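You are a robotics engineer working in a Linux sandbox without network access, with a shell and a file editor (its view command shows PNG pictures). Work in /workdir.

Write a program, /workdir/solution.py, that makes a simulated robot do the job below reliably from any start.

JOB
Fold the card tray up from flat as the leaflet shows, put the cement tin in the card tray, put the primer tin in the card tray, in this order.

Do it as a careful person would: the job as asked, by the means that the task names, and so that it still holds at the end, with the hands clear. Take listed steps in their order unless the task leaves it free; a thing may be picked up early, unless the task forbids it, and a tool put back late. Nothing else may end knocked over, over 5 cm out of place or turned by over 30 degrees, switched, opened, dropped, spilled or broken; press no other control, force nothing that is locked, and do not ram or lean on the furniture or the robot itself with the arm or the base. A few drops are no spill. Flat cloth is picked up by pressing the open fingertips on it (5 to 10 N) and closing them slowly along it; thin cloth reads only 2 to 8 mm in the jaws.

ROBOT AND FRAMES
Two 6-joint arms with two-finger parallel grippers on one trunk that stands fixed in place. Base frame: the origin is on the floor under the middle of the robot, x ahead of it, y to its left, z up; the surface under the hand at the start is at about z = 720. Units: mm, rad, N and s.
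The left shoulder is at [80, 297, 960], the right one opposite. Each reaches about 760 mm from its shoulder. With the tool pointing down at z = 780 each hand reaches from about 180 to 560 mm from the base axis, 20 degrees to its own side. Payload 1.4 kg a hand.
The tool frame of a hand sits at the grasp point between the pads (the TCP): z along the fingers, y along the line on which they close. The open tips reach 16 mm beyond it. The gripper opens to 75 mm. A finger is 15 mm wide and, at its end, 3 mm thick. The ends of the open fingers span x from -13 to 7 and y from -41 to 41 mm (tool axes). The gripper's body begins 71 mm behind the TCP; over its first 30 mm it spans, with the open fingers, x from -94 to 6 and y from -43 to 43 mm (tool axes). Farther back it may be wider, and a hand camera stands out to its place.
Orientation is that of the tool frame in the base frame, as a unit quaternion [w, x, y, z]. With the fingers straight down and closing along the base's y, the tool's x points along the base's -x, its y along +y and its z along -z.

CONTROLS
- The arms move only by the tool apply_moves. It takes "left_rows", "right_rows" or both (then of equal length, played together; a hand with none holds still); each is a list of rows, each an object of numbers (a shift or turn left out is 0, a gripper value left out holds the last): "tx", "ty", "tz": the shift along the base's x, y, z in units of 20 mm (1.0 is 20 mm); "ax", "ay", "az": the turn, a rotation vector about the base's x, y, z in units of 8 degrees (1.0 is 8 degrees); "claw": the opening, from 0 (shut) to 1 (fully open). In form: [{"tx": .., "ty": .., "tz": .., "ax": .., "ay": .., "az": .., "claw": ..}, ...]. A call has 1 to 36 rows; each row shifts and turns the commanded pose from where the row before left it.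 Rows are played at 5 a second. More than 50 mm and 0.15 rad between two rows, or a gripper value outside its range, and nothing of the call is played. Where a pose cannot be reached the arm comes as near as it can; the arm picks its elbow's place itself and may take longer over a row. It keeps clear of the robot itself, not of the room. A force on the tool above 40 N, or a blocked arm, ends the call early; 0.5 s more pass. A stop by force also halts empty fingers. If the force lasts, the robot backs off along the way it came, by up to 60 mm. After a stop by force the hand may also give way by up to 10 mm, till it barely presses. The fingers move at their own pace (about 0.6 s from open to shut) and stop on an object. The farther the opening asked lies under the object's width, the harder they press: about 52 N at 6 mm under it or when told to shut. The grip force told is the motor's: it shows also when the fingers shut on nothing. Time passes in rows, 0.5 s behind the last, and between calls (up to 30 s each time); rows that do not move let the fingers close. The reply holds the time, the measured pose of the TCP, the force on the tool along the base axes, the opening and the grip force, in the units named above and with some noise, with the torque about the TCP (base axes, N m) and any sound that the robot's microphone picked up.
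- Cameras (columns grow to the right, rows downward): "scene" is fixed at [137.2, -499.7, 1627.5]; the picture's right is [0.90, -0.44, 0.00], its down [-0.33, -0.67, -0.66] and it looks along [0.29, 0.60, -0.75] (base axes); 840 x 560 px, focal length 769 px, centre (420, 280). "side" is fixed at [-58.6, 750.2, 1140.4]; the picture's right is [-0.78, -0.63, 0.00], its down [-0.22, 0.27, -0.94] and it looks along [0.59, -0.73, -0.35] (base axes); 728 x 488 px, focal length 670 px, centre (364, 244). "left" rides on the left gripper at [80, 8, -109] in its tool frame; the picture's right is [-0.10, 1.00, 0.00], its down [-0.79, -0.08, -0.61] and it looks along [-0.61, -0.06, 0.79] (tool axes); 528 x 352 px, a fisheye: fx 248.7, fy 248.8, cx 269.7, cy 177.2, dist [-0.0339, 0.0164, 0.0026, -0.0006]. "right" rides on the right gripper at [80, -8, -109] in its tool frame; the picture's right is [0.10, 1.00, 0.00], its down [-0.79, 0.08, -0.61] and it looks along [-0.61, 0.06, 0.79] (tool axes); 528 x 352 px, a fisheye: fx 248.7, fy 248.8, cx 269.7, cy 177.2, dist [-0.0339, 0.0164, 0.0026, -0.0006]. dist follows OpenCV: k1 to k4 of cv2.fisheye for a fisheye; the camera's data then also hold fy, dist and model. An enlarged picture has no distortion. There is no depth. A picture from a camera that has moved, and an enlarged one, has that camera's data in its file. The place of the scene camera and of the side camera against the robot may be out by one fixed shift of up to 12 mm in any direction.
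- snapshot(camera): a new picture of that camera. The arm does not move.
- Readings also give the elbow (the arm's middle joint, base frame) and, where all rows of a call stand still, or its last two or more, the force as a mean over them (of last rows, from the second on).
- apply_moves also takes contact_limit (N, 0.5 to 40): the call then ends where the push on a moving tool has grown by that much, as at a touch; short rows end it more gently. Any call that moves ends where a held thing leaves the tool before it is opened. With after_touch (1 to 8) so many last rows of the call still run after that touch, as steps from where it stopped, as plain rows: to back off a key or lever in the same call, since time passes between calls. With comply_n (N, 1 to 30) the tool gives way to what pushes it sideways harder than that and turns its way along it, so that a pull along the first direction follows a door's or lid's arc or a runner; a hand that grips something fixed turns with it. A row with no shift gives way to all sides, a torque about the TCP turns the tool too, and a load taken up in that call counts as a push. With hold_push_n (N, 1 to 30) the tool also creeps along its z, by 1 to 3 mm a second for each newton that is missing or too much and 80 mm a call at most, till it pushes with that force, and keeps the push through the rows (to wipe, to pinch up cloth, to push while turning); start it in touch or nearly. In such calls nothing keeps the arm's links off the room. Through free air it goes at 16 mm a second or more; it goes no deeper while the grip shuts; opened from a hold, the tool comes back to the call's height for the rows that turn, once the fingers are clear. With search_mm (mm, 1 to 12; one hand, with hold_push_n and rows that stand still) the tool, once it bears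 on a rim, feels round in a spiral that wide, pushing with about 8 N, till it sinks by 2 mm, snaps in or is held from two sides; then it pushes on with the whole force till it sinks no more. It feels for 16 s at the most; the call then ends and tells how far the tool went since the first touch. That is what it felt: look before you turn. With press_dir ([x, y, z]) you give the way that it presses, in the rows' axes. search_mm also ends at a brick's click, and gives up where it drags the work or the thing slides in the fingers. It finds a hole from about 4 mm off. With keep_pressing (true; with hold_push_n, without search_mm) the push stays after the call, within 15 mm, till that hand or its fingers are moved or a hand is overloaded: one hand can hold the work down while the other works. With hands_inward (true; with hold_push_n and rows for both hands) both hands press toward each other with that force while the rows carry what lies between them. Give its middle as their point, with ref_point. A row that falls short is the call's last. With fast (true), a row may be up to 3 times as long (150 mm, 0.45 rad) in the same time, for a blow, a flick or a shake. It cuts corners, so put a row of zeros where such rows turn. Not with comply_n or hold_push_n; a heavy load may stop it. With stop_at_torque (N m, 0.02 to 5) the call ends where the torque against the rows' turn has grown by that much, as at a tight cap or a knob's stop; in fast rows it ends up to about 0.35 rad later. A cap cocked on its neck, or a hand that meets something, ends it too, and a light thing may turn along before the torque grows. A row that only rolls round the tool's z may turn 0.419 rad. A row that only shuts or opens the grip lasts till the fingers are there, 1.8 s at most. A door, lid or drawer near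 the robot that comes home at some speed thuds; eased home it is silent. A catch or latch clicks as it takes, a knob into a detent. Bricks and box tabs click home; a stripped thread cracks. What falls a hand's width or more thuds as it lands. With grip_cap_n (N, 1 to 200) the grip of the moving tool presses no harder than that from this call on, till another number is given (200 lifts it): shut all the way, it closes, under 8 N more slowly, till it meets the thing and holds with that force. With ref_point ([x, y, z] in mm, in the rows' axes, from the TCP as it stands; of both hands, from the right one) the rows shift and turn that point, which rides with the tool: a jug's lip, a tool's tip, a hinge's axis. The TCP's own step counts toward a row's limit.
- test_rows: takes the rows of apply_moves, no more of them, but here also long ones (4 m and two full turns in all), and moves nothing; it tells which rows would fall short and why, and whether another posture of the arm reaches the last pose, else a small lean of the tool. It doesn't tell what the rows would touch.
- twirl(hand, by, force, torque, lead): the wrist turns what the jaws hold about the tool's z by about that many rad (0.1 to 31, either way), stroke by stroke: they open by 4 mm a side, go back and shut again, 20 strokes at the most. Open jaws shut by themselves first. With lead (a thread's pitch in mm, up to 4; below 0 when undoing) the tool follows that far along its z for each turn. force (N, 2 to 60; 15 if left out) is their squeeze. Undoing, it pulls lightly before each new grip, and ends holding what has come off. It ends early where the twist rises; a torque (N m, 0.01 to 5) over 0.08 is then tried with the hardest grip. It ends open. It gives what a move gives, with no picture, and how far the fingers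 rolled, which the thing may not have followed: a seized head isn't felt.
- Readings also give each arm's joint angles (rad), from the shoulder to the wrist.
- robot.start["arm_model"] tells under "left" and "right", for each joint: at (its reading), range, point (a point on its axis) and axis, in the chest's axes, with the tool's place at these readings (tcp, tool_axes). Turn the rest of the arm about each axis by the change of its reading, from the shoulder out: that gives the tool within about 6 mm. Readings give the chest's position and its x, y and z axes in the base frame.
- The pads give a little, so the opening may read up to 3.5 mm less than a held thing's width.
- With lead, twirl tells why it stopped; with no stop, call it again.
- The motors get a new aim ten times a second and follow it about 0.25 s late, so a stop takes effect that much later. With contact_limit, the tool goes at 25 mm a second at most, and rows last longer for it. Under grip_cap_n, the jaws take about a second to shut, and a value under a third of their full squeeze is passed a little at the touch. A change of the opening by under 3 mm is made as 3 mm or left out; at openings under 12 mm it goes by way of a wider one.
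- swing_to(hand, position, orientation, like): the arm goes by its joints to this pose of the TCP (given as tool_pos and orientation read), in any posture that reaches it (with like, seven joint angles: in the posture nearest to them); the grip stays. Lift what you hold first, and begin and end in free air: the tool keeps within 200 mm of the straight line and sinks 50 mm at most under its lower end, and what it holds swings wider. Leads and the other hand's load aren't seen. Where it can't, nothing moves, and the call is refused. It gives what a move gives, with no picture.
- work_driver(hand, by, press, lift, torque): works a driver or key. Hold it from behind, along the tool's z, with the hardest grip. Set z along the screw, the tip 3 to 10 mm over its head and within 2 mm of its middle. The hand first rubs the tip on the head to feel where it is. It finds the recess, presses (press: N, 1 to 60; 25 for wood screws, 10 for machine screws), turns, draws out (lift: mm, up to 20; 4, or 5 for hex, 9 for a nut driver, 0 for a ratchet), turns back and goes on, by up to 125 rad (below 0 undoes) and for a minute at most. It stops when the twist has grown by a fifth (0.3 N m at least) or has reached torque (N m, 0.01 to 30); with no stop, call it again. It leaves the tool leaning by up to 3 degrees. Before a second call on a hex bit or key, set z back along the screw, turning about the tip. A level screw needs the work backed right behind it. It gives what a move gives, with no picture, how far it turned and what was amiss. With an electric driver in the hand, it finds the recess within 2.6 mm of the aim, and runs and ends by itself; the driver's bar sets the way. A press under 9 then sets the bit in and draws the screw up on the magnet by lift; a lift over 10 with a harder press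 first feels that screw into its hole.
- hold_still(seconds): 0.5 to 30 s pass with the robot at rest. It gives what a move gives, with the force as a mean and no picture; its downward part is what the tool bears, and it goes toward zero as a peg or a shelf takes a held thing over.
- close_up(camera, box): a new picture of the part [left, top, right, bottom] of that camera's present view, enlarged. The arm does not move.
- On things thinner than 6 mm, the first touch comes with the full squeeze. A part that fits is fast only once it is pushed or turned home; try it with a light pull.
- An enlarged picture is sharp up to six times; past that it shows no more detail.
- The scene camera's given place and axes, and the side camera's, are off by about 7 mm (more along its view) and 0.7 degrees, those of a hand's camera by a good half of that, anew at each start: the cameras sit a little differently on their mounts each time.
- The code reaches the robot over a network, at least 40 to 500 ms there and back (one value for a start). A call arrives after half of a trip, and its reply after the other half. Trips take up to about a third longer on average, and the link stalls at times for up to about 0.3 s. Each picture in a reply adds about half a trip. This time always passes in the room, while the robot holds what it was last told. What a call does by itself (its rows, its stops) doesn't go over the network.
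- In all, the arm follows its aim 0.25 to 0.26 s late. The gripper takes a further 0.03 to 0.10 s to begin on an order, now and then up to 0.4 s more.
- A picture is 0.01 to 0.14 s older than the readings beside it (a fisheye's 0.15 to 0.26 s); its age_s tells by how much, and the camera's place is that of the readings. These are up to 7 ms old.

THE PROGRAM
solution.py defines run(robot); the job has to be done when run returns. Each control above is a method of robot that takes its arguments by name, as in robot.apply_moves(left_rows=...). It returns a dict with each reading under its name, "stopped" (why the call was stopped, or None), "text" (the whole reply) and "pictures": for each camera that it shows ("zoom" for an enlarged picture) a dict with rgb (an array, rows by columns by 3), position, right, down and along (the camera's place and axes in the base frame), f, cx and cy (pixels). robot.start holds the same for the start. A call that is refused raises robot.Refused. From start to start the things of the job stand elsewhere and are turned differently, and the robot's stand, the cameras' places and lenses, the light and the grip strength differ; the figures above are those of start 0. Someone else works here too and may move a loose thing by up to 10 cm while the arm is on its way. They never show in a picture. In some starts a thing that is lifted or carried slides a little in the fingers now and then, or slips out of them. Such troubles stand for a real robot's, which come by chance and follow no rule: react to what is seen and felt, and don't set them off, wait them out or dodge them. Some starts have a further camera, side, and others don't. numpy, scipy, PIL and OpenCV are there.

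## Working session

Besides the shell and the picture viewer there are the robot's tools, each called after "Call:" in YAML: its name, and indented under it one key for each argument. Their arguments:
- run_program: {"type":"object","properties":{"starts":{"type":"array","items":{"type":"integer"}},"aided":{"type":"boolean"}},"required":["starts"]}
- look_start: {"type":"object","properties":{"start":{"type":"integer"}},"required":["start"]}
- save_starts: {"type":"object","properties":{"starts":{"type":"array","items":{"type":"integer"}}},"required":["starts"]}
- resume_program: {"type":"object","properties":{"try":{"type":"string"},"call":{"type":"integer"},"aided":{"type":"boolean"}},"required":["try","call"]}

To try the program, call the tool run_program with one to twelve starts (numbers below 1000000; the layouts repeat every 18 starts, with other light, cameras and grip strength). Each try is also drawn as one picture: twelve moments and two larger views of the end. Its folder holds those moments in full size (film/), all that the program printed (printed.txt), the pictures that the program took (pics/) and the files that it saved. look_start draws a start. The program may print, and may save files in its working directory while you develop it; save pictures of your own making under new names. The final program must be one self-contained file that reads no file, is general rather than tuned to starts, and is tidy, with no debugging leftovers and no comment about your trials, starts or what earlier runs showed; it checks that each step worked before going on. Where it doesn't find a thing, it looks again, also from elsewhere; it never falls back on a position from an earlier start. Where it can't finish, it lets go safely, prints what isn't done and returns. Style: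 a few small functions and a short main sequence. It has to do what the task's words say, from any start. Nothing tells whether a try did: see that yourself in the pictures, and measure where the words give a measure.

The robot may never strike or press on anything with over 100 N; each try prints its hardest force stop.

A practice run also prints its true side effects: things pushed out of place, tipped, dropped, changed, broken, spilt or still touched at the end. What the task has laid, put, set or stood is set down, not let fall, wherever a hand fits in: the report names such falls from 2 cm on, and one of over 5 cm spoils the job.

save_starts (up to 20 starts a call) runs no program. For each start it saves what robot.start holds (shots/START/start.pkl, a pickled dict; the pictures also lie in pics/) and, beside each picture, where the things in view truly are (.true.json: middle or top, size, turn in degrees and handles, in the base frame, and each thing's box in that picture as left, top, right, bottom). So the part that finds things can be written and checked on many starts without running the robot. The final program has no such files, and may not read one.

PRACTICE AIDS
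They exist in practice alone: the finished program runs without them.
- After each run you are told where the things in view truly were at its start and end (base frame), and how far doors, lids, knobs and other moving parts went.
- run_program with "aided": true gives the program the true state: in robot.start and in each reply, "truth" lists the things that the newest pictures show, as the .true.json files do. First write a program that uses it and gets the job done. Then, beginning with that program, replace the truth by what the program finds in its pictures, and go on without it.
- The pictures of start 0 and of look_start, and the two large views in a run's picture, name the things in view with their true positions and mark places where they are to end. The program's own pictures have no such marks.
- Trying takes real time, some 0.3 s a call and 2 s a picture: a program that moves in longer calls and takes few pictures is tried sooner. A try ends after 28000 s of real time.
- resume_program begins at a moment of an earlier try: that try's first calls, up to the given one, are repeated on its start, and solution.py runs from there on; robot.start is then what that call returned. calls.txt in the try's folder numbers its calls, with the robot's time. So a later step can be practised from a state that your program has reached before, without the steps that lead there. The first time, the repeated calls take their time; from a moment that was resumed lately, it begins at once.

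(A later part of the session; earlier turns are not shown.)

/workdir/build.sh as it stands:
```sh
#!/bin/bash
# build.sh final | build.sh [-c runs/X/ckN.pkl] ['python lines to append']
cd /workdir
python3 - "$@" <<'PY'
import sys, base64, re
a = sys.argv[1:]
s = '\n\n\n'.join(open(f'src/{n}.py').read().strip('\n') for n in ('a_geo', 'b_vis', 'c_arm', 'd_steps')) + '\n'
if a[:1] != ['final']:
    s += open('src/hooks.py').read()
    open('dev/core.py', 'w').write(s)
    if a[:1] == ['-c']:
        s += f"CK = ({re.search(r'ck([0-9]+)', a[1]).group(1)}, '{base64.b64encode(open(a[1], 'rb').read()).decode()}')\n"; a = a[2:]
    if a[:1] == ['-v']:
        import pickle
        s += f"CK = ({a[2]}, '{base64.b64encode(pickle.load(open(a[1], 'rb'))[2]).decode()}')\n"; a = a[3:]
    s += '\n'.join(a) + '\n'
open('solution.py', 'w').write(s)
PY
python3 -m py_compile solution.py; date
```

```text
truly, parts that move: card tray left inner wall turns from 90 (shut) to 0 (open) degrees: -0 at the start, -0 to 110.4 on the way, 87.4 at the end; card tray left front ear turns from 90 (shut) to 0 (open) degrees: 0 at the start, -8.8 to 152.7 on the way, 89.4 at the end; card tray left wall top turns from 90 (shut) to 0 (open) degrees: -0 at the start, -0 to 99.7 on the way, 91.7 at the end; card tray left outer wall turns from 90 (shut) to 0 (open) degrees: 0 at the start, -0.1 to 90.6 on the way, 89.4 at the end; card tray left back ear turns from 90 (shut) to 0 (open) degrees: 0 at the start, 0 to 153.7 on the way, 89.4 at the end; card tray front wall turns from 90 (shut) to 0 (open) degrees: -0 at the start, -0 to 139.6 on the way, 89.6 at the end; card tray right front ear turns from 90 (shut) to 0 (open) degrees: 0 at the start, -4.5 to 146.8 on the way, 89.4 at the end; card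 tray back wall turns from 90 (shut) to 0 (open) degrees: -0 at the start, -0 to 127.1 on the way, 89.4 at the end
The tray is folded, and both tins stand in it.

start 111: the program ran to its end; ended at 716 s after 388 calls; force stops 0; side effects: none; picture: runs/070_start111/film.png
truly, at the start (base frame, mm): card tray middle [515.0, 175.0, 721.0], turned -96.0 degrees; cement tin middle [521.0, -180.0, 764.0], turned 138.0 degrees; card tray inside top [519.0, 175.0, 723.0], turned -96.0 degrees; primer tin middle [453.0, -254.0, 764.0], turned 138.0 degrees; blue t-shirt middle [563.0, -506.0, 765.0], its own corners (two of the hem, then the upper outer ends) [[663.0, -550.0, 722.0], [630.0, -531.0, 721.0], [660.0, -466.0, 750.0], [660.0, -481.0, 724.0]], the middle of its top edge [505.0, -484.0, 798.0], 12% lying open; card tray left front ear middle [454.0, 309.0, 721.0], turned to 0.0 degrees (shut 90.0, open 0.0); tin board middle [487.0, -217.0, 724.0], turned 138.0 degrees; card tray left inner wall middle [534.0, 360.0, 721.0], turned to -0.0 degrees (shut 90.0, open 0.0); card tray left wall top middle [531.0, 334.0, 721.0], turned to -0.0 degrees (shut 90.0, open 0.0); card tray left outer wall middle [528.0, 307.0, 721.0], turned to 0.0 degrees (shut 90.0, open 0.0); card tray front wall middle [440.0, 183.0, 721.0], turned to -0.0 degrees (shut 90.0, open 0.0)
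truly, at the end (base frame, mm): card tray middle [431.0, 192.0, 721.0], turned -78.0 degrees; cement tin middle [427.0, 218.0, 758.0], turned 179.0 degrees; card tray inside top [434.0, 193.0, 723.0], turned -78.0 degrees; primer tin middle [440.0, 136.0, 758.0], turned -179.0 degrees; card tray left wall top middle [409.0, 295.0, 769.0], turned to 92.0 degrees (shut 90.0, open 0.0); card tray left front ear middle [380.0, 289.0, 744.0], turned to 89.4 degrees (shut 90.0, open 0.0); card tray left outer wall middle [408.0, 299.0, 746.0], turned to 89.4 degrees (shut 90.0, open 0.0); card tray left inner wall middle [410.0, 292.0, 746.0], turned to 87.2 degrees (shut 90.0, open 0.0); tin board middle [487.0, -217.0, 724.0], turned 138.0 degrees; card tray left back ear middle [438.0, 301.0, 744.0], turned to 89.4 degrees (shut 90.0, open 0.0); card tray right wall top middle [452.0, 89.0, 769.0], turned to 91.3 degrees (shut 90.0, open 0.0); card tray right front ear middle [423.0, 83.0, 744.0], turned to 89.4 degrees (shut 90.0, open 0.0); card tray right outer wall middle [453.0, 86.0, 746.0], turned to 89.4 degrees (shut 90.0, open 0.0); card tray right inner wall middle [451.0, 93.0, 746.0], turned to 87.8 degrees (shut 90.0, open 0.0); card tray right back ear middle [481.0, 95.0, 744.0], turned to 89.4 degrees (shut 90.0, open 0.0); card tray front wall middle [380.0, 182.0, 746.0], turned to 89.3 degrees (shut 90.0, open 0.0)
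truly, parts that move: card tray left front ear turns from 90 (shut) to 0 (open) degrees: 0 at the start, -6.7 to 153.9 on the way, 89.4 at the end; card tray left inner wall turns from 90 (shut) to 0 (open) degrees: -0 at the start, -0 to 110.5 on the way, 87.2 at the end; card tray left wall top turns from 90 (shut) to 0 (open) degrees: -0 at the start, -0 to 99.8 on the way, 92 at the end; card tray left outer wall turns from 90 (shut) to 0 (open) degrees: 0 at the start, -0.1 to 90.6 on the way, 89.4 at the end; card tray front wall turns from 90 (shut) to 0 (open) degrees: -0 at the start, -0 to 139.4 on the way, 89.3 at the end; card tray right front ear turns from 90 (shut) to 0 (open) degrees: 0 at the start, -4.1 to 154.7 on the way, 89.4 at the end; card tray right outer wall turns from 90 (shut) to 0 (open) degrees: 0 at the start, -2 to 90.7 on the way, 89.4 at the end; card tray back wall turns from 90 (shut) to 0 (open) degrees: -0 at the start, -0 to 126.7 on the way, 89.3 at the end
The tray is folded, and both tins stand in it.

start 112: the program ran to its end; ended at 691 s after 364 calls; force stops 0; side effects: none; picture: runs/070_start112/film.png
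truly, at the start (base frame, mm): card tray middle [406.0, 227.0, 721.0], turned -74.0 degrees; cement tin middle [454.0, -227.0, 764.0], turned -49.0 degrees; card tray inside top [410.0, 228.0, 723.0], turned -74.0 degrees; primer tin middle [530.0, -161.0, 764.0], turned -49.0 degrees; blue t-shirt middle [463.0, -506.0, 765.0], its own corners (two of the hem, then the upper outer ends) [[563.0, -550.0, 722.0], [530.0, -531.0, 721.0], [560.0, -466.0, 750.0], [560.0, -481.0, 724.0]], the middle of its top edge [405.0, -484.0, 798.0], 12% lying open; card tray front wall middle [334.0, 206.0, 721.0], turned to -0.0 degrees (shut 90.0, open 0.0); card tray right front ear middle [371.0, 84.0, 721.0], turned to 0.0 degrees (shut 90.0, open 0.0); card tray left front ear middle [299.0, 328.0, 721.0], turned to 0.0 degrees (shut 90.0, open 0.0); card tray right outer wall middle [444.0, 100.0, 721.0], turned to 0.0 degrees (shut 90.0, open 0.0); card tray back wall middle [479.0, 248.0, 721.0], turned to -0.0 degrees (shut 90.0, open 0.0); card tray left outer wall middle [369.0, 354.0, 721.0], turned to 0.0 degrees (shut 90.0, open 0.0); card tray right wall top middle [451.0, 74.0, 721.0], turned to -0.0 degrees (shut 90.0, open 0.0); card tray left wall top middle [361.0, 380.0, 721.0], turned to -0.0 degrees (shut 90.0, open 0.0); card tray right back ear middle [513.0, 126.0, 721.0], turned to 0.0 degrees (shut 90.0, open 0.0); card tray right inner wall middle [459.0, 48.0, 721.0], turned to -0.0 degrees (shut 90.0, open 0.0); card tray left back ear middle [442.0, 370.0, 721.0], turned to 0.0 degrees (shut 90.0, open 0.0)
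truly, at the end (base frame, mm): card tray middle [354.0, 193.0, 721.0], turned -79.0 degrees; cement tin middle [352.0, 227.0, 758.0], turned 2.0 degrees; card tray inside top [358.0, 194.0, 723.0], turned -79.0 degrees; primer tin middle [366.0, 139.0, 758.0], turned -9.0 degrees; card tray left wall top middle [334.0, 296.0, 769.0], turned to 92.3 degrees (shut 90.0, open 0.0); card tray left outer wall middle [333.0, 299.0, 746.0], turned to 89.4 degrees (shut 90.0, open 0.0); card tray left inner wall middle [335.0, 292.0, 746.0], turned to 86.8 degrees (shut 90.0, open 0.0); tin board middle [492.0, -194.0, 724.0], turned -49.0 degrees; card tray right wall top middle [374.0, 90.0, 769.0], turned to 91.0 degrees (shut 90.0, open 0.0); card tray right front ear middle [345.0, 84.0, 744.0], turned to 89.4 degrees (shut 90.0, open 0.0); card tray right outer wall middle [375.0, 86.0, 746.0], turned to 89.4 degrees (shut 90.0, open 0.0); card tray right inner wall middle [373.0, 93.0, 746.0], turned to 88.2 degrees (shut 90.0, open 0.0); card tray right back ear middle [403.0, 95.0, 744.0], turned to 89.4 degrees (shut 90.0, open 0.0); card tray back wall middle [405.0, 203.0, 746.0], turned to 89.4 degrees (shut 90.0, open 0.0); card tray front wall middle [303.0, 183.0, 746.0], turned to 89.3 degrees (shut 90.0, open 0.0); low wooden stool middle [613.0, 750.0, 790.0], turned -93.0 degrees
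truly, parts that move: card tray front wall turns from 90 (shut) to 0 (open) degrees: -0 at the start, -0 to 139.5 on the way, 89.3 at the end; card tray right front ear turns from 90 (shut) to 0 (open) degrees: 0 at the start, -3.9 to 153.5 on the way, 89.4 at the end; card tray left front ear turns from 90 (shut) to 0 (open) degrees: 0 at the start, -6.1 to 154.1 on the way, 89.4 at the end; card tray right outer wall turns from 90 (shut) to 0 (open) degrees: 0 at the start, -1.1 to 90.6 on the way, 89.4 at the end; card tray back wall turns from 90 (shut) to 0 (open) degrees: -0 at the start, -0 to 126.3 on the way, 89.4 at the end; card tray left outer wall turns from 90 (shut) to 0 (open) degrees: 0 at the start, 0 to 90.6 on the way, 89.4 at the end; card tray right wall top turns from 90 (shut) to 0 (open) degrees: -0 at the start, -0 to 99.6 on the way, 91 at the end; card tray left wall top turns from 90 (shut) to 0 (open) degrees: -0 at the start, -0 to 99.7 on the way, 92.3 at the end
The tray is folded, and both tins stand in it.

start 113: the program ran to its end; ended at 745 s after 357 calls; force stops 0; side effects: none; picture: runs/070_start113/film.png
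truly, at the start (base frame, mm): card tray middle [393.0, 189.0, 721.0], turned -105.0 degrees; cement tin middle [367.0, -176.0, 764.0], turned -51.0 degrees; card tray inside top [397.0, 188.0, 723.0], turned -105.0 degrees; primer tin middle [444.0, -112.0, 764.0], turned -51.0 degrees; blue t-shirt middle [463.0, -406.0, 765.0], its own corners (two of the hem, then the upper outer ends) [[563.0, -450.0, 722.0], [530.0, -431.0, 721.0], [560.0, -366.0, 750.0], [560.0, -381.0, 724.0]], the middle of its top edge [405.0, -384.0, 798.0], 12% lying open; card tray front wall middle [320.0, 209.0, 721.0], turned to -0.0 degrees (shut 90.0, open 0.0); card tray left front ear middle [354.0, 331.0, 721.0], turned to 0.0 degrees (shut 90.0, open 0.0); card tray left outer wall middle [427.0, 317.0, 721.0], turned to 0.0 degrees (shut 90.0, open 0.0); card tray right front ear middle [289.0, 86.0, 721.0], turned to 0.0 degrees (shut 90.0, open 0.0); card tray left wall top middle [434.0, 344.0, 721.0], turned to -0.0 degrees (shut 90.0, open 0.0); card tray back wall middle [466.0, 170.0, 721.0], turned to -0.0 degrees (shut 90.0, open 0.0); card tray right outer wall middle [359.0, 61.0, 721.0], turned to 0.0 degrees (shut 90.0, open 0.0); card tray left inner wall middle [441.0, 369.0, 721.0], turned to -0.0 degrees (shut 90.0, open 0.0); card tray left back ear middle [498.0, 293.0, 721.0], turned to 0.0 degrees (shut 90.0, open 0.0); card tray right wall top middle [352.0, 35.0, 721.0], turned to -0.0 degrees (shut 90.0, open 0.0); card tray right back ear middle [432.0, 47.0, 721.0], turned to 0.0 degrees (shut 90.0, open 0.0)
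truly, at the end (base frame, mm): card tray middle [356.0, 185.0, 721.0], turned -80.0 degrees; cement tin middle [351.0, 212.0, 758.0], turned -12.0 degrees; card tray inside top [360.0, 185.0, 723.0], turned -80.0 degrees; primer tin middle [362.0, 126.0, 758.0], turned -19.0 degrees; tin board middle [406.0, -144.0, 724.0], turned -51.0 degrees; card tray left wall top middle [337.0, 288.0, 769.0], turned to 92.4 degrees (shut 90.0, open 0.0); card tray left outer wall middle [337.0, 291.0, 746.0], turned to 89.4 degrees (shut 90.0, open 0.0); card tray left back ear middle [367.0, 293.0, 744.0], turned to 89.4 degrees (shut 90.0, open 0.0); card tray left inner wall middle [338.0, 284.0, 746.0], turned to 86.8 degrees (shut 90.0, open 0.0); card tray left front ear middle [308.0, 283.0, 744.0], turned to 89.4 degrees (shut 90.0, open 0.0); card tray right wall top middle [374.0, 81.0, 769.0], turned to 92.1 degrees (shut 90.0, open 0.0); card tray right front ear middle [345.0, 76.0, 744.0], turned to 89.4 degrees (shut 90.0, open 0.0); card tray right outer wall middle [375.0, 78.0, 746.0], turned to 89.4 degrees (shut 90.0, open 0.0); card tray right inner wall middle [373.0, 85.0, 746.0], turned to 87.1 degrees (shut 90.0, open 0.0); card tray right back ear middle [403.0, 86.0, 744.0], turned to 89.4 degrees (shut 90.0, open 0.0); blue t-shirt middle [463.0, -406.0, 765.0], its own corners (two of the hem, then the upper outer ends) [[563.0, -450.0, 722.0], [530.0, -431.0, 721.0], [560.0, -366.0, 750.0], [560.0, -381.0, 724.0]], the middle of its top edge [405.0, -384.0, 798.0], 12% lying open
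truly, parts that move: card tray front wall turns from 90 (shut) to 0 (open) degrees: -0 at the start, -0 to 139.1 on the way, 89.3 at the end; card tray left front ear turns from 90 (shut) to 0 (open) degrees: 0 at the start, -5.9 to 154.3 on the way, 89.4 at the end; card tray left outer wall turns from 90 (shut) to 0 (open) degrees: 0 at the start, -0.1 to 90.6 on the way, 89.4 at the end; card tray right front ear turns from 90 (shut) to 0 (open) degrees: 0 at the start, -3.6 to 153.7 on the way, 89.4 at the end; card tray left wall top turns from 90 (shut) to 0 (open) degrees: -0 at the start, -0 to 99.7 on the way, 92.4 at the end; card tray back wall turns from 90 (shut) to 0 (open) degrees: -0 at the start, -0 to 125.5 on the way, 89.4 at the end; card tray right outer wall turns from 90 (shut) to 0 (open) degrees: 0 at the start, -1.1 to 90.7 on the way, 89.4 at the end; card tray left inner wall turns from 90 (shut) to 0 (open) degrees: -0 at the start, -0 to 99.1 on the way, 86.8 at the end
The tray is folded, and both tins stand in it.

start 114: the program ran to its end; ended at 675 s after 381 calls; force stops 0; side effects: none; picture: runs/070_start114/film.png
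truly, at the start (base frame, mm): card tray middle [444.0, 86.0, 721.0], turned -84.0 degrees; cement tin middle [438.0, -319.0, 764.0], turned 29.0 degrees; card tray inside top [448.0, 87.0, 723.0], turned -84.0 degrees; primer tin middle [389.0, -232.0, 764.0], turned 29.0 degrees; blue t-shirt middle [463.0, -556.0, 765.0], its own corners (two of the hem, then the upper outer ends) [[563.0, -600.0, 722.0], [530.0, -581.0, 721.0], [560.0, -516.0, 750.0], [560.0, -531.0, 724.0]], the middle of its top edge [405.0, -534.0, 798.0], 12% lying open; card tray left inner wall middle [424.0, 272.0, 721.0], turned to -0.0 degrees (shut 90.0, open 0.0); card tray left wall top middle [427.0, 245.0, 721.0], turned to -0.0 degrees (shut 90.0, open 0.0); card tray left front ear middle [357.0, 205.0, 721.0], turned to 0.0 degrees (shut 90.0, open 0.0); card tray left outer wall middle [430.0, 218.0, 721.0], turned to 0.0 degrees (shut 90.0, open 0.0); tin board middle [413.0, -275.0, 724.0], turned 29.0 degrees; card tray left back ear middle [504.0, 221.0, 721.0], turned to 0.0 degrees (shut 90.0, open 0.0)
truly, at the end (base frame, mm): card tray middle [350.0, 186.0, 721.0], turned -80.0 degrees; cement tin middle [347.0, 215.0, 758.0], turned 93.0 degrees; card tray inside top [354.0, 187.0, 723.0], turned -80.0 degrees; primer tin middle [359.0, 131.0, 758.0], turned 73.0 degrees; card tray left wall top middle [333.0, 290.0, 769.0], turned to 92.3 degrees (shut 90.0, open 0.0); card tray left outer wall middle [332.0, 293.0, 746.0], turned to 89.4 degrees (shut 90.0, open 0.0); card tray left inner wall middle [333.0, 286.0, 746.0], turned to 86.8 degrees (shut 90.0, open 0.0); tin board middle [413.0, -275.0, 724.0], turned 29.0 degrees; card tray right wall top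 middle [368.0, 82.0, 769.0], turned to 90.7 degrees (shut 90.0, open 0.0); card tray right outer wall middle [369.0, 79.0, 746.0], turned to 89.4 degrees (shut 90.0, open 0.0); card tray right inner wall middle [368.0, 86.0, 746.0], turned to 88.4 degrees (shut 90.0, open 0.0); card tray right back ear middle [398.0, 88.0, 744.0], turned to 89.4 degrees (shut 90.0, open 0.0); card tray back wall middle [402.0, 195.0, 746.0], turned to 89.4 degrees (shut 90.0, open 0.0); card tray front wall middle [299.0, 177.0, 746.0], turned to 89.3 degrees (shut 90.0, open 0.0); low wooden stool middle [613.0, 700.0, 790.0], turned -93.0 degrees; leaflet middle [650.0, 90.0, 853.0], turned -90.0 degrees
truly, parts that move: card tray left inner wall turns from 90 (shut) to 0 (open) degrees: -0 at the start, -0 to 99.7 on the way, 86.8 at the end; card tray left wall top turns from 90 (shut) to 0 (open) degrees: -0 at the start, -0.1 to 99.4 on the way, 92.3 at the end; card tray left front ear turns from 90 (shut) to 0 (open) degrees: 0 at the start, -6.9 to 154.6 on the way, 89.4 at the end; card tray left outer wall turns from 90 (shut) to 0 (open) degrees: 0 at the start, 0 to 90.6 on the way, 89.4 at the end; card tray left back ear turns from 90 (shut) to 0 (open) degrees: 0 at the start, -0.8 to 151.7 on the way, 89.4 at the end; card tray front wall turns from 90 (shut) to 0 (open) degrees: -0 at the start, -0 to 139.4 on the way, 89.3 at the end; card tray back wall turns from 90 (shut) to 0 (open) degrees: -0 at the start, -0 to 124.9 on the way, 89.4 at the end; card tray right front ear turns from 90 (shut) to 0 (open) degrees: 0 at the start, -3.8 to 154.2 on the way, 89.4 at the end
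The tray is folded, and both tins stand in it.

start 115: the program ran to its end; ended at 865 s after 415 calls; force stops 0; side effects: none; picture: runs/070_start115/film.png
truly, at the start (base frame, mm): card tray middle [465.0, 178.0, 721.0], turned -77.0 degrees; cement tin middle [504.0, -233.0, 764.0], turned 73.0 degrees; card tray inside top [468.0, 179.0, 723.0], turned -77.0 degrees; primer tin middle [408.0, -203.0, 764.0], turned 73.0 degrees; card tray front wall middle [391.0, 161.0, 721.0], turned to -0.0 degrees (shut 90.0, open 0.0); card tray left front ear middle [363.0, 285.0, 721.0], turned to 0.0 degrees (shut 90.0, open 0.0); blue t-shirt middle [513.0, -506.0, 765.0], its own corners (two of the hem, then the upper outer ends) [[613.0, -550.0, 722.0], [580.0, -531.0, 721.0], [610.0, -466.0, 750.0], [610.0, -481.0, 724.0]], the middle of its top edge [455.0, -484.0, 798.0], 12% lying open; card tray left outer wall middle [434.0, 307.0, 721.0], turned to 0.0 degrees (shut 90.0, open 0.0); card tray left wall top middle [428.0, 334.0, 721.0], turned to -0.0 degrees (shut 90.0, open 0.0); card tray right front ear middle [422.0, 38.0, 721.0], turned to 0.0 degrees (shut 90.0, open 0.0); card tray back wall middle [538.0, 196.0, 721.0], turned to -0.0 degrees (shut 90.0, open 0.0); card tray right outer wall middle [495.0, 49.0, 721.0], turned to 0.0 degrees (shut 90.0, open 0.0); card tray left inner wall middle [421.0, 360.0, 721.0], turned to -0.0 degrees (shut 90.0, open 0.0); card tray left back ear middle [507.0, 319.0, 721.0], turned to 0.0 degrees (shut 90.0, open 0.0); card tray right wall top middle [501.0, 23.0, 721.0], turned to -0.0 degrees (shut 90.0, open 0.0); card tray right back ear middle [566.0, 72.0, 721.0],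 turned to 0.0 degrees (shut 90.0, open 0.0)
truly, at the end (base frame, mm): card tray middle [368.0, 190.0, 721.0], turned -81.0 degrees; cement tin middle [362.0, 214.0, 758.0], turned 124.0 degrees; card tray inside top [372.0, 190.0, 723.0], turned -81.0 degrees; primer tin middle [376.0, 134.0, 758.0], turned 112.0 degrees; card tray left wall top middle [352.0, 294.0, 769.0], turned to 91.9 degrees (shut 90.0, open 0.0); card tray left outer wall middle [352.0, 297.0, 746.0], turned to 89.4 degrees (shut 90.0, open 0.0); card tray left inner wall middle [353.0, 290.0, 746.0], turned to 87.3 degrees (shut 90.0, open 0.0); tin board middle [456.0, -218.0, 724.0], turned 73.0 degrees; card tray right wall top middle [384.0, 86.0, 769.0], turned to 92.2 degrees (shut 90.0, open 0.0); card tray right front ear middle [355.0, 81.0, 744.0], turned to 89.4 degrees (shut 90.0, open 0.0); card tray right outer wall middle [385.0, 83.0, 746.0], turned to 89.4 degrees (shut 90.0, open 0.0); card tray right inner wall middle [384.0, 90.0, 746.0], turned to 86.9 degrees (shut 90.0, open 0.0); card tray right back ear middle [414.0, 90.0, 744.0], turned to 89.4 degrees (shut 90.0, open 0.0); card tray back wall middle [419.0, 198.0, 746.0], turned to 89.4 degrees (shut 90.0, open 0.0); card tray front wall middle [317.0, 182.0, 746.0], turned to 89.3 degrees (shut 90.0, open 0.0)
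truly, parts that move: card tray front wall turns from 90 (shut) to 0 (open) degrees: -0 at the start, -0 to 139.2 on the way, 89.3 at the end; card tray left front ear turns from 90 (shut) to 0 (open) degrees: 0 at the start, -6.3 to 154.1 on the way, 89.4 at the end; card tray left outer wall turns from 90 (shut) to 0 (open) degrees: 0 at the start, -0.1 to 90.6 on the way, 89.4 at the end; card tray left wall top turns from 90 (shut) to 0 (open) degrees: -0 at the start, -0 to 99.7 on the way, 91.9 at the end; card tray right front ear turns from 90 (shut) to 0 (open) degrees: 0 at the start, -3.9 to 153.3 on the way, 89.4 at the end; card tray back wall turns from 90 (shut) to 0 (open) degrees: -0 at the start, -0 to 125.8 on the way, 89.4 at the end; card tray right outer wall turns from 90 (shut) to 0 (open) degrees: 0 at the start, -1.5 to 90.7 on the way, 89.4 at the end; card tray left inner wall turns from 90 (shut) to 0 (open) degrees: -0 at the start, -0 to 111.1 on the way, 87.3 at the end
The tray is folded, and both tins stand in it.

start 116: the program ran to its end; ended at 697 s after 359 calls; force stops 0; side effects: none; picture: runs/070_start116/film.png
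truly, at the start (base frame, mm): card tray middle [448.0, 215.0, 721.0], turned 112.0 degrees; cement tin middle [503.0, -154.0, 764.0], turned -70.0 degrees; card tray inside top [444.0, 213.0, 723.0], turned 112.0 degrees; primer tin middle [597.0, -121.0, 764.0], turned -70.0 degrees; card tray right inner wall middle [379.0, 388.0, 721.0], turned to -0.0 degrees (shut 90.0, open 0.0); card tray right wall top middle [388.0, 363.0, 721.0], turned to -0.0 degrees (shut 90.0, open 0.0); blue t-shirt middle [514.0, -456.0, 765.0], its own corners (two of the hem, then the upper outer ends) [[613.0, -500.0, 722.0], [580.0, -481.0, 721.0], [610.0, -416.0, 750.0], [611.0, -431.0, 724.0]], the middle of its top edge [455.0, -434.0, 798.0], 12% lying open; card tray right outer wall middle [399.0, 338.0, 721.0], turned to 0.0 degrees (shut 90.0, open 0.0); card tray right back ear middle [332.0, 305.0, 721.0], turned to 0.0 degrees (shut 90.0, open 0.0); card tray right front ear middle [470.0, 360.0, 721.0], turned to 0.0 degrees (shut 90.0, open 0.0); card tray back wall middle [377.0, 187.0, 721.0], turned to -0.0 degrees (shut 90.0, open 0.0); card tray front wall middle [518.0, 243.0, 721.0], turned to -0.0 degrees (shut 90.0, open 0.0)
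truly, at the end (base frame, mm): card tray middle [377.0, 194.0, 721.0], turned 100.0 degrees; cement tin middle [372.0, 220.0, 758.0], turned -30.0 degrees; card tray inside top [373.0, 194.0, 723.0], turned 100.0 degrees; primer tin middle [384.0, 137.0, 758.0], turned -35.0 degrees; card tray right wall top middle [358.0, 298.0, 769.0], turned to 92.3 degrees (shut 90.0, open 0.0); card tray right outer wall middle [358.0, 301.0, 746.0], turned to 89.4 degrees (shut 90.0, open 0.0); card tray right inner wall middle [359.0, 294.0, 746.0], turned to 86.9 degrees (shut 90.0, open 0.0); card tray right front ear middle [387.0, 303.0, 744.0], turned to 89.4 degrees (shut 90.0, open 0.0); card tray left wall top middle [395.0, 91.0, 769.0], turned to 90.9 degrees (shut 90.0, open 0.0); tin board middle [550.0, -138.0, 724.0], turned -70.0 degrees; card tray left outer wall middle [396.0, 88.0, 746.0], turned to 89.4 degrees (shut 90.0, open 0.0); card tray left inner wall middle [395.0, 95.0, 746.0], turned to 88.3 degrees (shut 90.0, open 0.0); card tray left front ear middle [424.0, 96.0, 744.0], turned to 89.4 degrees (shut 90.0, open 0.0); card tray back wall middle [326.0, 185.0, 746.0], turned to 89.3 degrees (shut 90.0, open 0.0); card tray front wall middle [428.0, 204.0, 746.0], turned to 89.3 degrees (shut 90.0, open 0.0); blue t-shirt middle [514.0, -456.0, 765.0], its own corners (two of the hem, then the upper outer ends) [[613.0, -500.0, 722.0], [580.0, -481.0, 721.0], [610.0, -416.0, 750.0], [611.0, -431.0, 724.0]], the middle of its top edge [455.0, -434.0, 798.0], 12% lying open
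truly, parts that move: card tray right inner wall turns from 90 (shut) to 0 (open) degrees: -0 at the start, -0 to 106.9 on the way, 86.9 at the end; card tray right wall top turns from 90 (shut) to 0 (open) degrees: -0 at the start, -0 to 99.7 on the way, 92.3 at the end; card tray right outer wall turns from 90 (shut) to 0 (open) degrees: 0 at the start, 0 to 90.6 on the way, 89.4 at the end; card tray right back ear turns from 90 (shut) to 0 (open) degrees: 0 at the start, -5.6 to 152.8 on the way, 89.4 at the end; card tray right front ear turns from 90 (shut) to 0 (open) degrees: 0 at the start, 0 to 154.3 on the way, 89.4 at the end; card tray back wall turns from 90 (shut) to 0 (open) degrees: -0 at the start, -0 to 139.1 on the way, 89.3 at the end; card tray front wall turns from 90 (shut) to 0 (open) degrees: -0 at the start, -0 to 126 on the way, 89.3 at the end; card tray left back ear turns from 90 (shut) to 0 (open) degrees: 0 at the start, -3.7 to 154 on the way, 89.4 at the end
The tray is folded, and both tins stand in it.

start 117: the program ran to its end; ended at 284 s after 232 calls; force stops 5, the hardest at 40 N; side effects: none; picture: runs/070_start117/film.png
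truly, at the start (base frame, mm): card tray middle [387.0, 292.0, 721.0], turned 64.0 degrees; cement tin middle [475.0, -95.0, 764.0], turned 95.0 degrees; card tray inside top [384.0, 293.0, 723.0], turned 64.0 degrees; primer tin middle [375.0, -104.0, 764.0], turned 95.0 degrees; blue t-shirt middle [463.0, -406.0, 765.0], its own corners (two of the hem, then the upper outer ends) [[563.0, -450.0, 722.0], [530.0, -431.0, 721.0], [560.0, -366.0, 750.0], [560.0, -381.0, 724.0]], the middle of its top edge [405.0, -384.0, 798.0], 12% lying open; card tray left back ear middle [266.0, 209.0, 721.0], turned to 0.0 degrees (shut 90.0, open 0.0); card tray back wall middle [319.0, 324.0, 721.0], turned to -0.0 degrees (shut 90.0, open 0.0); card tray left outer wall middle [330.0, 172.0, 721.0], turned to 0.0 degrees (shut 90.0, open 0.0); card tray left wall top middle [318.0, 148.0, 721.0], turned to -0.0 degrees (shut 90.0, open 0.0); card tray left inner wall middle [307.0, 124.0, 721.0], turned to -0.0 degrees (shut 90.0, open 0.0); card tray left front ear middle [400.0, 145.0, 721.0], turned to 0.0 degrees (shut 90.0, open 0.0); card tray front wall middle [456.0, 259.0, 721.0], turned to -0.0 degrees (shut 90.0, open 0.0); card tray right back ear middle [375.0, 438.0, 721.0], turned to 0.0 degrees (shut 90.0, open 0.0); card tray right outer wall middle [445.0, 411.0, 721.0], turned to 0.0 degrees (shut 90.0, open 0.0); card tray right front ear middle [509.0, 374.0, 721.0], turned to 0.0 degrees (shut 90.0, open 0.0); card tray right wall top middle [456.0, 436.0, 721.0], turned to -0.0 degrees (shut 90.0, open 0.0)
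truly, at the end (base frame, mm): card tray middle [297.0, 479.0, 721.0], turned 87.0 degrees; cement tin middle [475.0, -95.0, 764.0], turned 95.0 degrees; card tray inside top [293.0, 479.0, 723.0], turned 87.0 degrees; primer tin middle [375.0, -104.0, 764.0], turned 95.0 degrees; card tray front wall middle [372.0, 474.0, 722.0], turned to 0.1 degrees (shut 90.0, open 0.0); card tray back wall middle [221.0, 483.0, 722.0], turned to 0.1 degrees (shut 90.0, open 0.0); tin board middle [425.0, -99.0, 724.0], turned 95.0 degrees; card tray right front ear middle [378.0, 601.0, 722.0], turned to 0.0 degrees (shut 90.0, open 0.0); card tray left front ear middle [363.0, 348.0, 722.0], turned to 0.1 degrees (shut 90.0, open 0.0); card tray right outer wall middle [305.0, 611.0, 722.0], turned to 0.1 degrees (shut 90.0, open 0.0); card tray left outer wall middle [289.0, 346.0, 722.0], turned to 0.2 degrees (shut 90.0, open 0.0); card tray right wall top middle [306.0, 638.0, 722.0], turned to -0.0 degrees (shut 90.0, open 0.0); card tray left wall top middle [288.0, 319.0, 722.0], turned to -0.0 degrees (shut 90.0, open 0.0); card tray right back ear middle [230.0, 610.0, 722.0], turned to 0.0 degrees (shut 90.0, open 0.0); card tray left back ear middle [215.0, 356.0, 722.0], turned to 0.1 degrees (shut 90.0, open 0.0); card tray right inner wall middle [308.0, 665.0, 722.0], turned to -0.0 degrees (shut 90.0, open 0.0)
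truly, parts that move: card tray left back ear turns from 90 (shut) to 0 (open) degrees: 0 at the start, 0 to 0.1 on the way, 0.1 at the end; card tray back wall turns from 90 (shut) to 0 (open) degrees: -0 at the start, -0 to 0.1 on the way, 0.1 at the end; card tray left outer wall turns from 90 (shut) to 0 (open) degrees: 0 at the start, 0 to 0.2 on the way, 0.2 at the end; card tray left wall top turns from 90 (shut) to 0 (open) degrees: -0 at the start, -0 to -0 on the way, -0 at the end; card tray left inner wall turns from 90 (shut) to 0 (open) degrees: -0 at the start, -0 to -0 on the way, -0 at the end; card tray left front ear turns from 90 (shut) to 0 (open) degrees: 0 at the start, 0 to 0.1 on the way, 0.1 at the end; card tray front wall turns from 90 (shut) to 0 (open) degrees: -0 at the start, -0 to 0.1 on the way, 0.1 at the end; card tray right back ear turns from 90 (shut) to 0 (open) degrees: 0 at the start, 0 to 0 on the way, 0 at the end
fold_first_wall: stopped in row 13 (left hand): the force on the tool passed its limit at 40 N (the readings are from after the stop); the commanded pose is now the measured one
fold_first_wall: stopped in row 5 (left hand): the force on the tool passed its limit at 40 N (the readings are from after the stop); the commanded pose is now the measured one
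fold_first_wall: stopped in row 5 (left hand): the force on the tool passed its limit at 40 N (the readings are from after the stop); the commanded pose is now the measured one
fold_first_wall: stopped in row 5 (left hand): the force on the tool passed its limit at 40 N (the readings are from after the stop); the commanded pose is now the measured one
fold_first_wall: stopped in row 5 (left hand): the force on the tool passed its limit at 40 N (the readings are from after the stop); the commanded pose is now the measured one
Not done: fold first wall, fold second wall, fold ears, close first end, turn round, close second end, put cement tin, put primer tin
```

View /workdir/runs/070_start117/film.png

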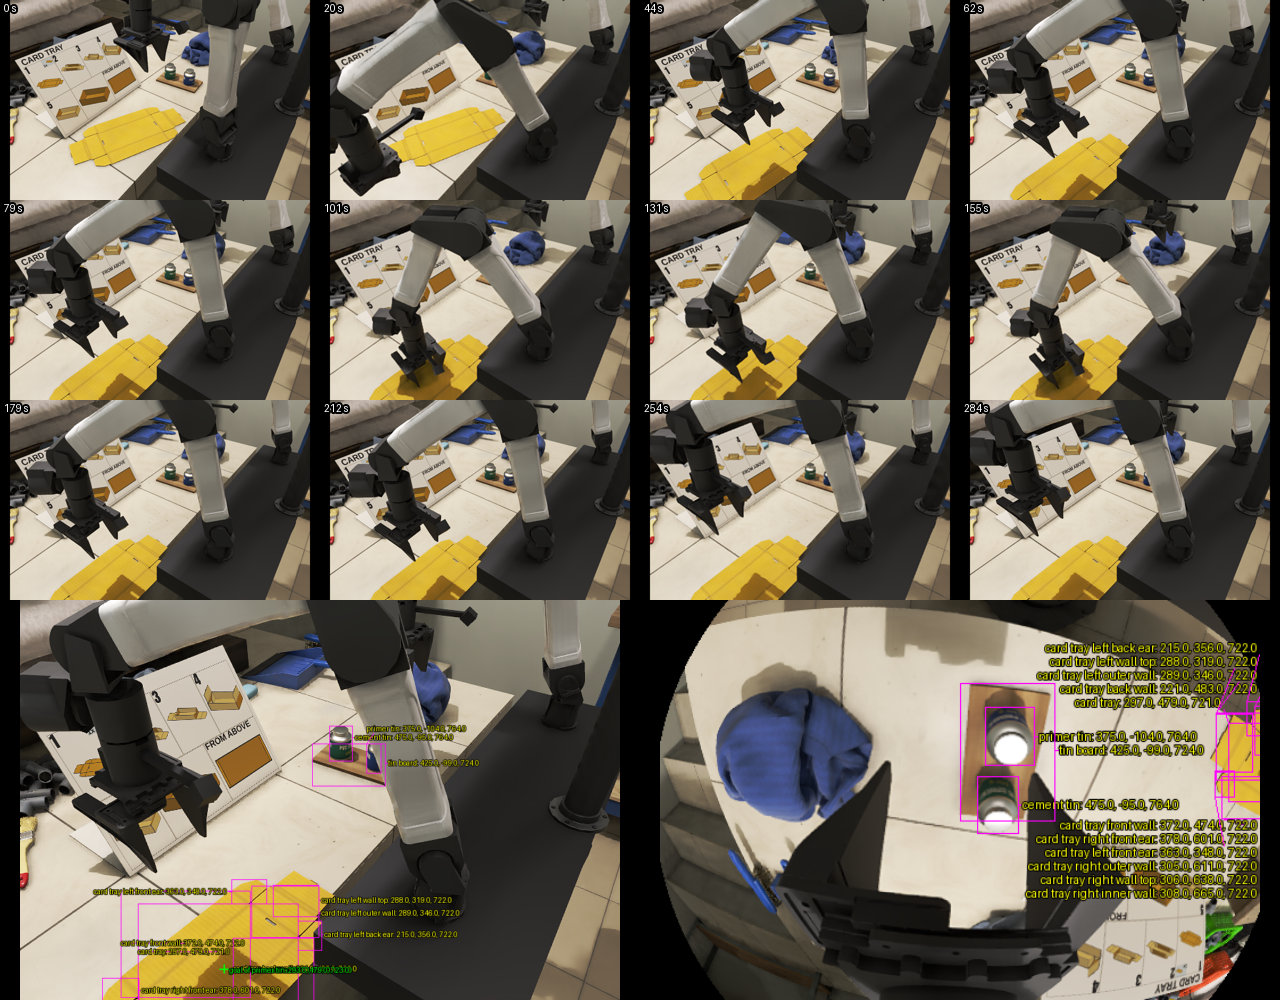

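```bash
cd /workdir; ls runs/070_start117 runs/070_start117/pics | head -60; cut -c1-220 runs/070_start117/calls.txt | head -90
```

```text
runs/070_start117:
calls.txt
film
film.png
pics
printed.txt
solution.py

runs/070_start117/pics:
000_left.json
000_left.png
000_right.json
000_right.png
000_scene.json
000_scene.png
000_side.json
000_side.png
002_scene.json
002_scene.png
003_side.json
003_side.png
004_left.json
004_left.png
020_left.json
020_left.png
032_scene.json
032_scene.png
033_side.json
033_side.png
034_left.json
034_left.png
035_left.json
035_left.png
037_left.json
037_left.png
049_scene.json
049_scene.png
050_side.json
050_side.png
051_left.json
051_left.png
052_left.json
052_left.png
054_left.json
054_left.png
066_scene.json
066_scene.png
067_side.json
067_side.png
068_left.json
068_left.png
069_left.json
069_left.png
071_left.json
071_left.png
082_scene.json
082_scene.png
083_side.json
083_side.png
084_left.json
1 2.0 s apply_moves
2 2.1 s snapshot
3 2.3 s snapshot
4 2.5 s snapshot
5 6.2 s apply_moves
6 8.0 s apply_moves
7 9.8 s apply_moves
8 10.8 s apply_moves
9 11.9 s apply_moves
10 13.1 s apply_moves
11 14.3 s apply_moves
12 15.5 s apply_moves
13 16.7 s apply_moves
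14 19.6 s apply_moves
15 27.0 s apply_moves
16 27.1 s snapshot
17 28.8 s apply_moves
18 29.8 s apply_moves
19 31.0 s apply_moves
20 32.2 s apply_moves
21 38.6 s apply_moves
22 40.3 s apply_moves
23 41.9 s apply_moves
24 44.0 s apply_moves
25 44.1 s snapshot
26 44.3 s snapshot
27 44.4 s snapshot
28 44.8 s snapshot
29 47.1 s apply_moves
30 47.2 s snapshot
31 48.9 s apply_moves
32 49.9 s apply_moves
33 51.1 s apply_moves
34 52.1 s apply_moves
35 56.9 s apply_moves
36 58.6 s apply_moves
37 60.0 s apply_moves
38 62.2 s apply_moves
39 62.3 s snapshot
40 62.5 s snapshot
41 62.6 s snapshot
42 63.0 s snapshot
43 65.2 s apply_moves
44 65.3 s snapshot
45 67.0 s apply_moves
46 68.0 s apply_moves
47 69.2 s apply_moves
48 70.2 s apply_moves
49 73.6 s apply_moves
50 75.3 s apply_moves
51 76.7 s apply_moves
52 78.7 s apply_moves
53 78.8 s snapshot
54 79.0 s snapshot
55 79.1 s snapshot
56 79.5 s snapshot
57 81.7 s apply_moves
58 81.8 s snapshot
59 83.6 s apply_moves
60 84.6 s apply_moves
61 85.7 s apply_moves
62 86.7 s apply_moves
63 90.1 s apply_moves
64 91.7 s apply_moves
65 93.1 s apply_moves
66 95.1 s apply_moves
67 95.1 s snapshot
68 95.3 s snapshot
69 95.5 s snapshot
70 95.8 s snapshot
71 98.1 s apply_moves
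72 98.1 s snapshot
73 99.9 s apply_moves
74 100.9 s apply_moves
75 102.1 s apply_moves
76 103.0 s apply_moves
77 106.0 s apply_moves
78 107.4 s apply_moves
79 110.0 s apply_moves
80 111.4 s apply_moves
81 112.8 s apply_moves
82 115.0 s apply_moves
83 116.5 s apply_moves
84 116.6 s snapshot
85 116.8 s snapshot
86 116.9 s snapshot
87 117.3 s snapshot
88 119.6 s apply_moves
89 119.8 s snapshot
90 121.5 s apply_moves
```

```bash
cd /workdir && ./build.sh 'LAST=1'
```

```text
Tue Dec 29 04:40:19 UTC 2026
```

Call:
run_program:
  starts: [117]
  aided: true

```text
start 117: the program ran to its end; ended at 316 s after 260 calls; force stops 5, the hardest at 40 N; side effects: none; picture: runs/071_start117/film.png
truly, at the start (base frame, mm): card tray middle [387.0, 292.0, 721.0], turned 64.0 degrees; cement tin middle [475.0, -95.0, 764.0], turned 95.0 degrees; card tray inside top [384.0, 293.0, 723.0], turned 64.0 degrees; primer tin middle [375.0, -104.0, 764.0], turned 95.0 degrees; blue t-shirt middle [463.0, -406.0, 765.0], its own corners (two of the hem, then the upper outer ends) [[563.0, -450.0, 722.0], [530.0, -431.0, 721.0], [560.0, -366.0, 750.0], [560.0, -381.0, 724.0]], the middle of its top edge [405.0, -384.0, 798.0], 12% lying open; card tray left back ear middle [266.0, 209.0, 721.0], turned to 0.0 degrees (shut 90.0, open 0.0); card tray back wall middle [319.0, 324.0, 721.0], turned to -0.0 degrees (shut 90.0, open 0.0); card tray left outer wall middle [330.0, 172.0, 721.0], turned to 0.0 degrees (shut 90.0, open 0.0); card tray left wall top middle [318.0, 148.0, 721.0], turned to -0.0 degrees (shut 90.0, open 0.0); card tray left inner wall middle [307.0, 124.0, 721.0], turned to -0.0 degrees (shut 90.0, open 0.0); card tray left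 front ear middle [400.0, 145.0, 721.0], turned to 0.0 degrees (shut 90.0, open 0.0); card tray front wall middle [456.0, 259.0, 721.0], turned to -0.0 degrees (shut 90.0, open 0.0); card tray right back ear middle [375.0, 438.0, 721.0], turned to 0.0 degrees (shut 90.0, open 0.0); card tray right outer wall middle [445.0, 411.0, 721.0], turned to 0.0 degrees (shut 90.0, open 0.0); card tray right front ear middle [509.0, 374.0, 721.0], turned to 0.0 degrees (shut 90.0, open 0.0); card tray right wall top middle [456.0, 436.0, 721.0], turned to -0.0 degrees (shut 90.0, open 0.0)
truly, at the end (base frame, mm): card tray middle [294.0, 480.0, 721.0], turned 87.0 degrees; cement tin middle [475.0, -95.0, 764.0], turned 95.0 degrees; card tray inside top [290.0, 481.0, 723.0], turned 87.0 degrees; primer tin middle [375.0, -104.0, 764.0], turned 95.0 degrees; card tray front wall middle [369.0, 476.0, 722.0], turned to 0.2 degrees (shut 90.0, open 0.0); card tray back wall middle [218.0, 484.0, 722.0], turned to 0.2 degrees (shut 90.0, open 0.0); tin board middle [425.0, -99.0, 724.0], turned 95.0 degrees; card tray right front ear middle [374.0, 603.0, 722.0], turned to 0.1 degrees (shut 90.0, open 0.0); card tray left front ear middle [361.0, 350.0, 722.0], turned to 0.1 degrees (shut 90.0, open 0.0); card tray right outer wall middle [301.0, 613.0, 722.0], turned to 0.1 degrees (shut 90.0, open 0.0); card tray left outer wall middle [287.0, 348.0, 722.0], turned to 0.2 degrees (shut 90.0, open 0.0); card tray right wall top middle [302.0, 640.0, 722.0], turned to -0.0 degrees (shut 90.0, open 0.0); card tray left wall top middle [285.0, 321.0, 722.0], turned to -0.0 degrees (shut 90.0, open 0.0); card tray right back ear middle [226.0, 611.0, 722.0], turned to 0.1 degrees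 (shut 90.0, open 0.0); card tray left back ear middle [213.0, 357.0, 722.0], turned to 0.0 degrees (shut 90.0, open 0.0); card tray right inner wall middle [303.0, 667.0, 722.0], turned to -0.0 degrees (shut 90.0, open 0.0)
truly, parts that move: card tray left back ear turns from 90 (shut) to 0 (open) degrees: 0 at the start, 0 to 0 on the way, 0 at the end; card tray back wall turns from 90 (shut) to 0 (open) degrees: -0 at the start, -0 to 0.2 on the way, 0.2 at the end; card tray left outer wall turns from 90 (shut) to 0 (open) degrees: 0 at the start, 0 to 0.3 on the way, 0.2 at the end; card tray left wall top turns from 90 (shut) to 0 (open) degrees: -0 at the start, -0 to -0 on the way, -0 at the end; card tray left inner wall turns from 90 (shut) to 0 (open) degrees: -0 at the start, -0 to -0 on the way, -0 at the end; card tray left front ear turns from 90 (shut) to 0 (open) degrees: 0 at the start, 0 to 0.1 on the way, 0.1 at the end; card tray front wall turns from 90 (shut) to 0 (open) degrees: -0 at the start, -0 to 0.2 on the way, 0.2 at the end; card tray right back ear turns from 90 (shut) to 0 (open) degrees: 0 at the start, 0 to 0.1 on the way, 0.1 at the end
fold_first_wall: stopped in row 4 (left hand): the force on the tool passed its limit at 40 N (the readings are from after the stop); the commanded pose is now the measured one
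fold_first_wall: stopped in row 13 (left hand): the force on the tool passed its limit at 40 N (the readings are from after the stop); the commanded pose is now the measured one
fold_first_wall: stopped in row 5 (left hand): the force on the tool passed its limit at 40 N (the readings are from after the stop); the commanded pose is now the measured one
fold_first_wall: stopped in row 5 (left hand): the force on the tool passed its limit at 40 N (the readings are from after the stop); the commanded pose is now the measured one
fold_first_wall: stopped in row 5 (left hand): the force on the tool passed its limit at 40 N (the readings are from after the stop); the commanded pose is now the measured one
fold_first_wall FAILED call 260 316s
```

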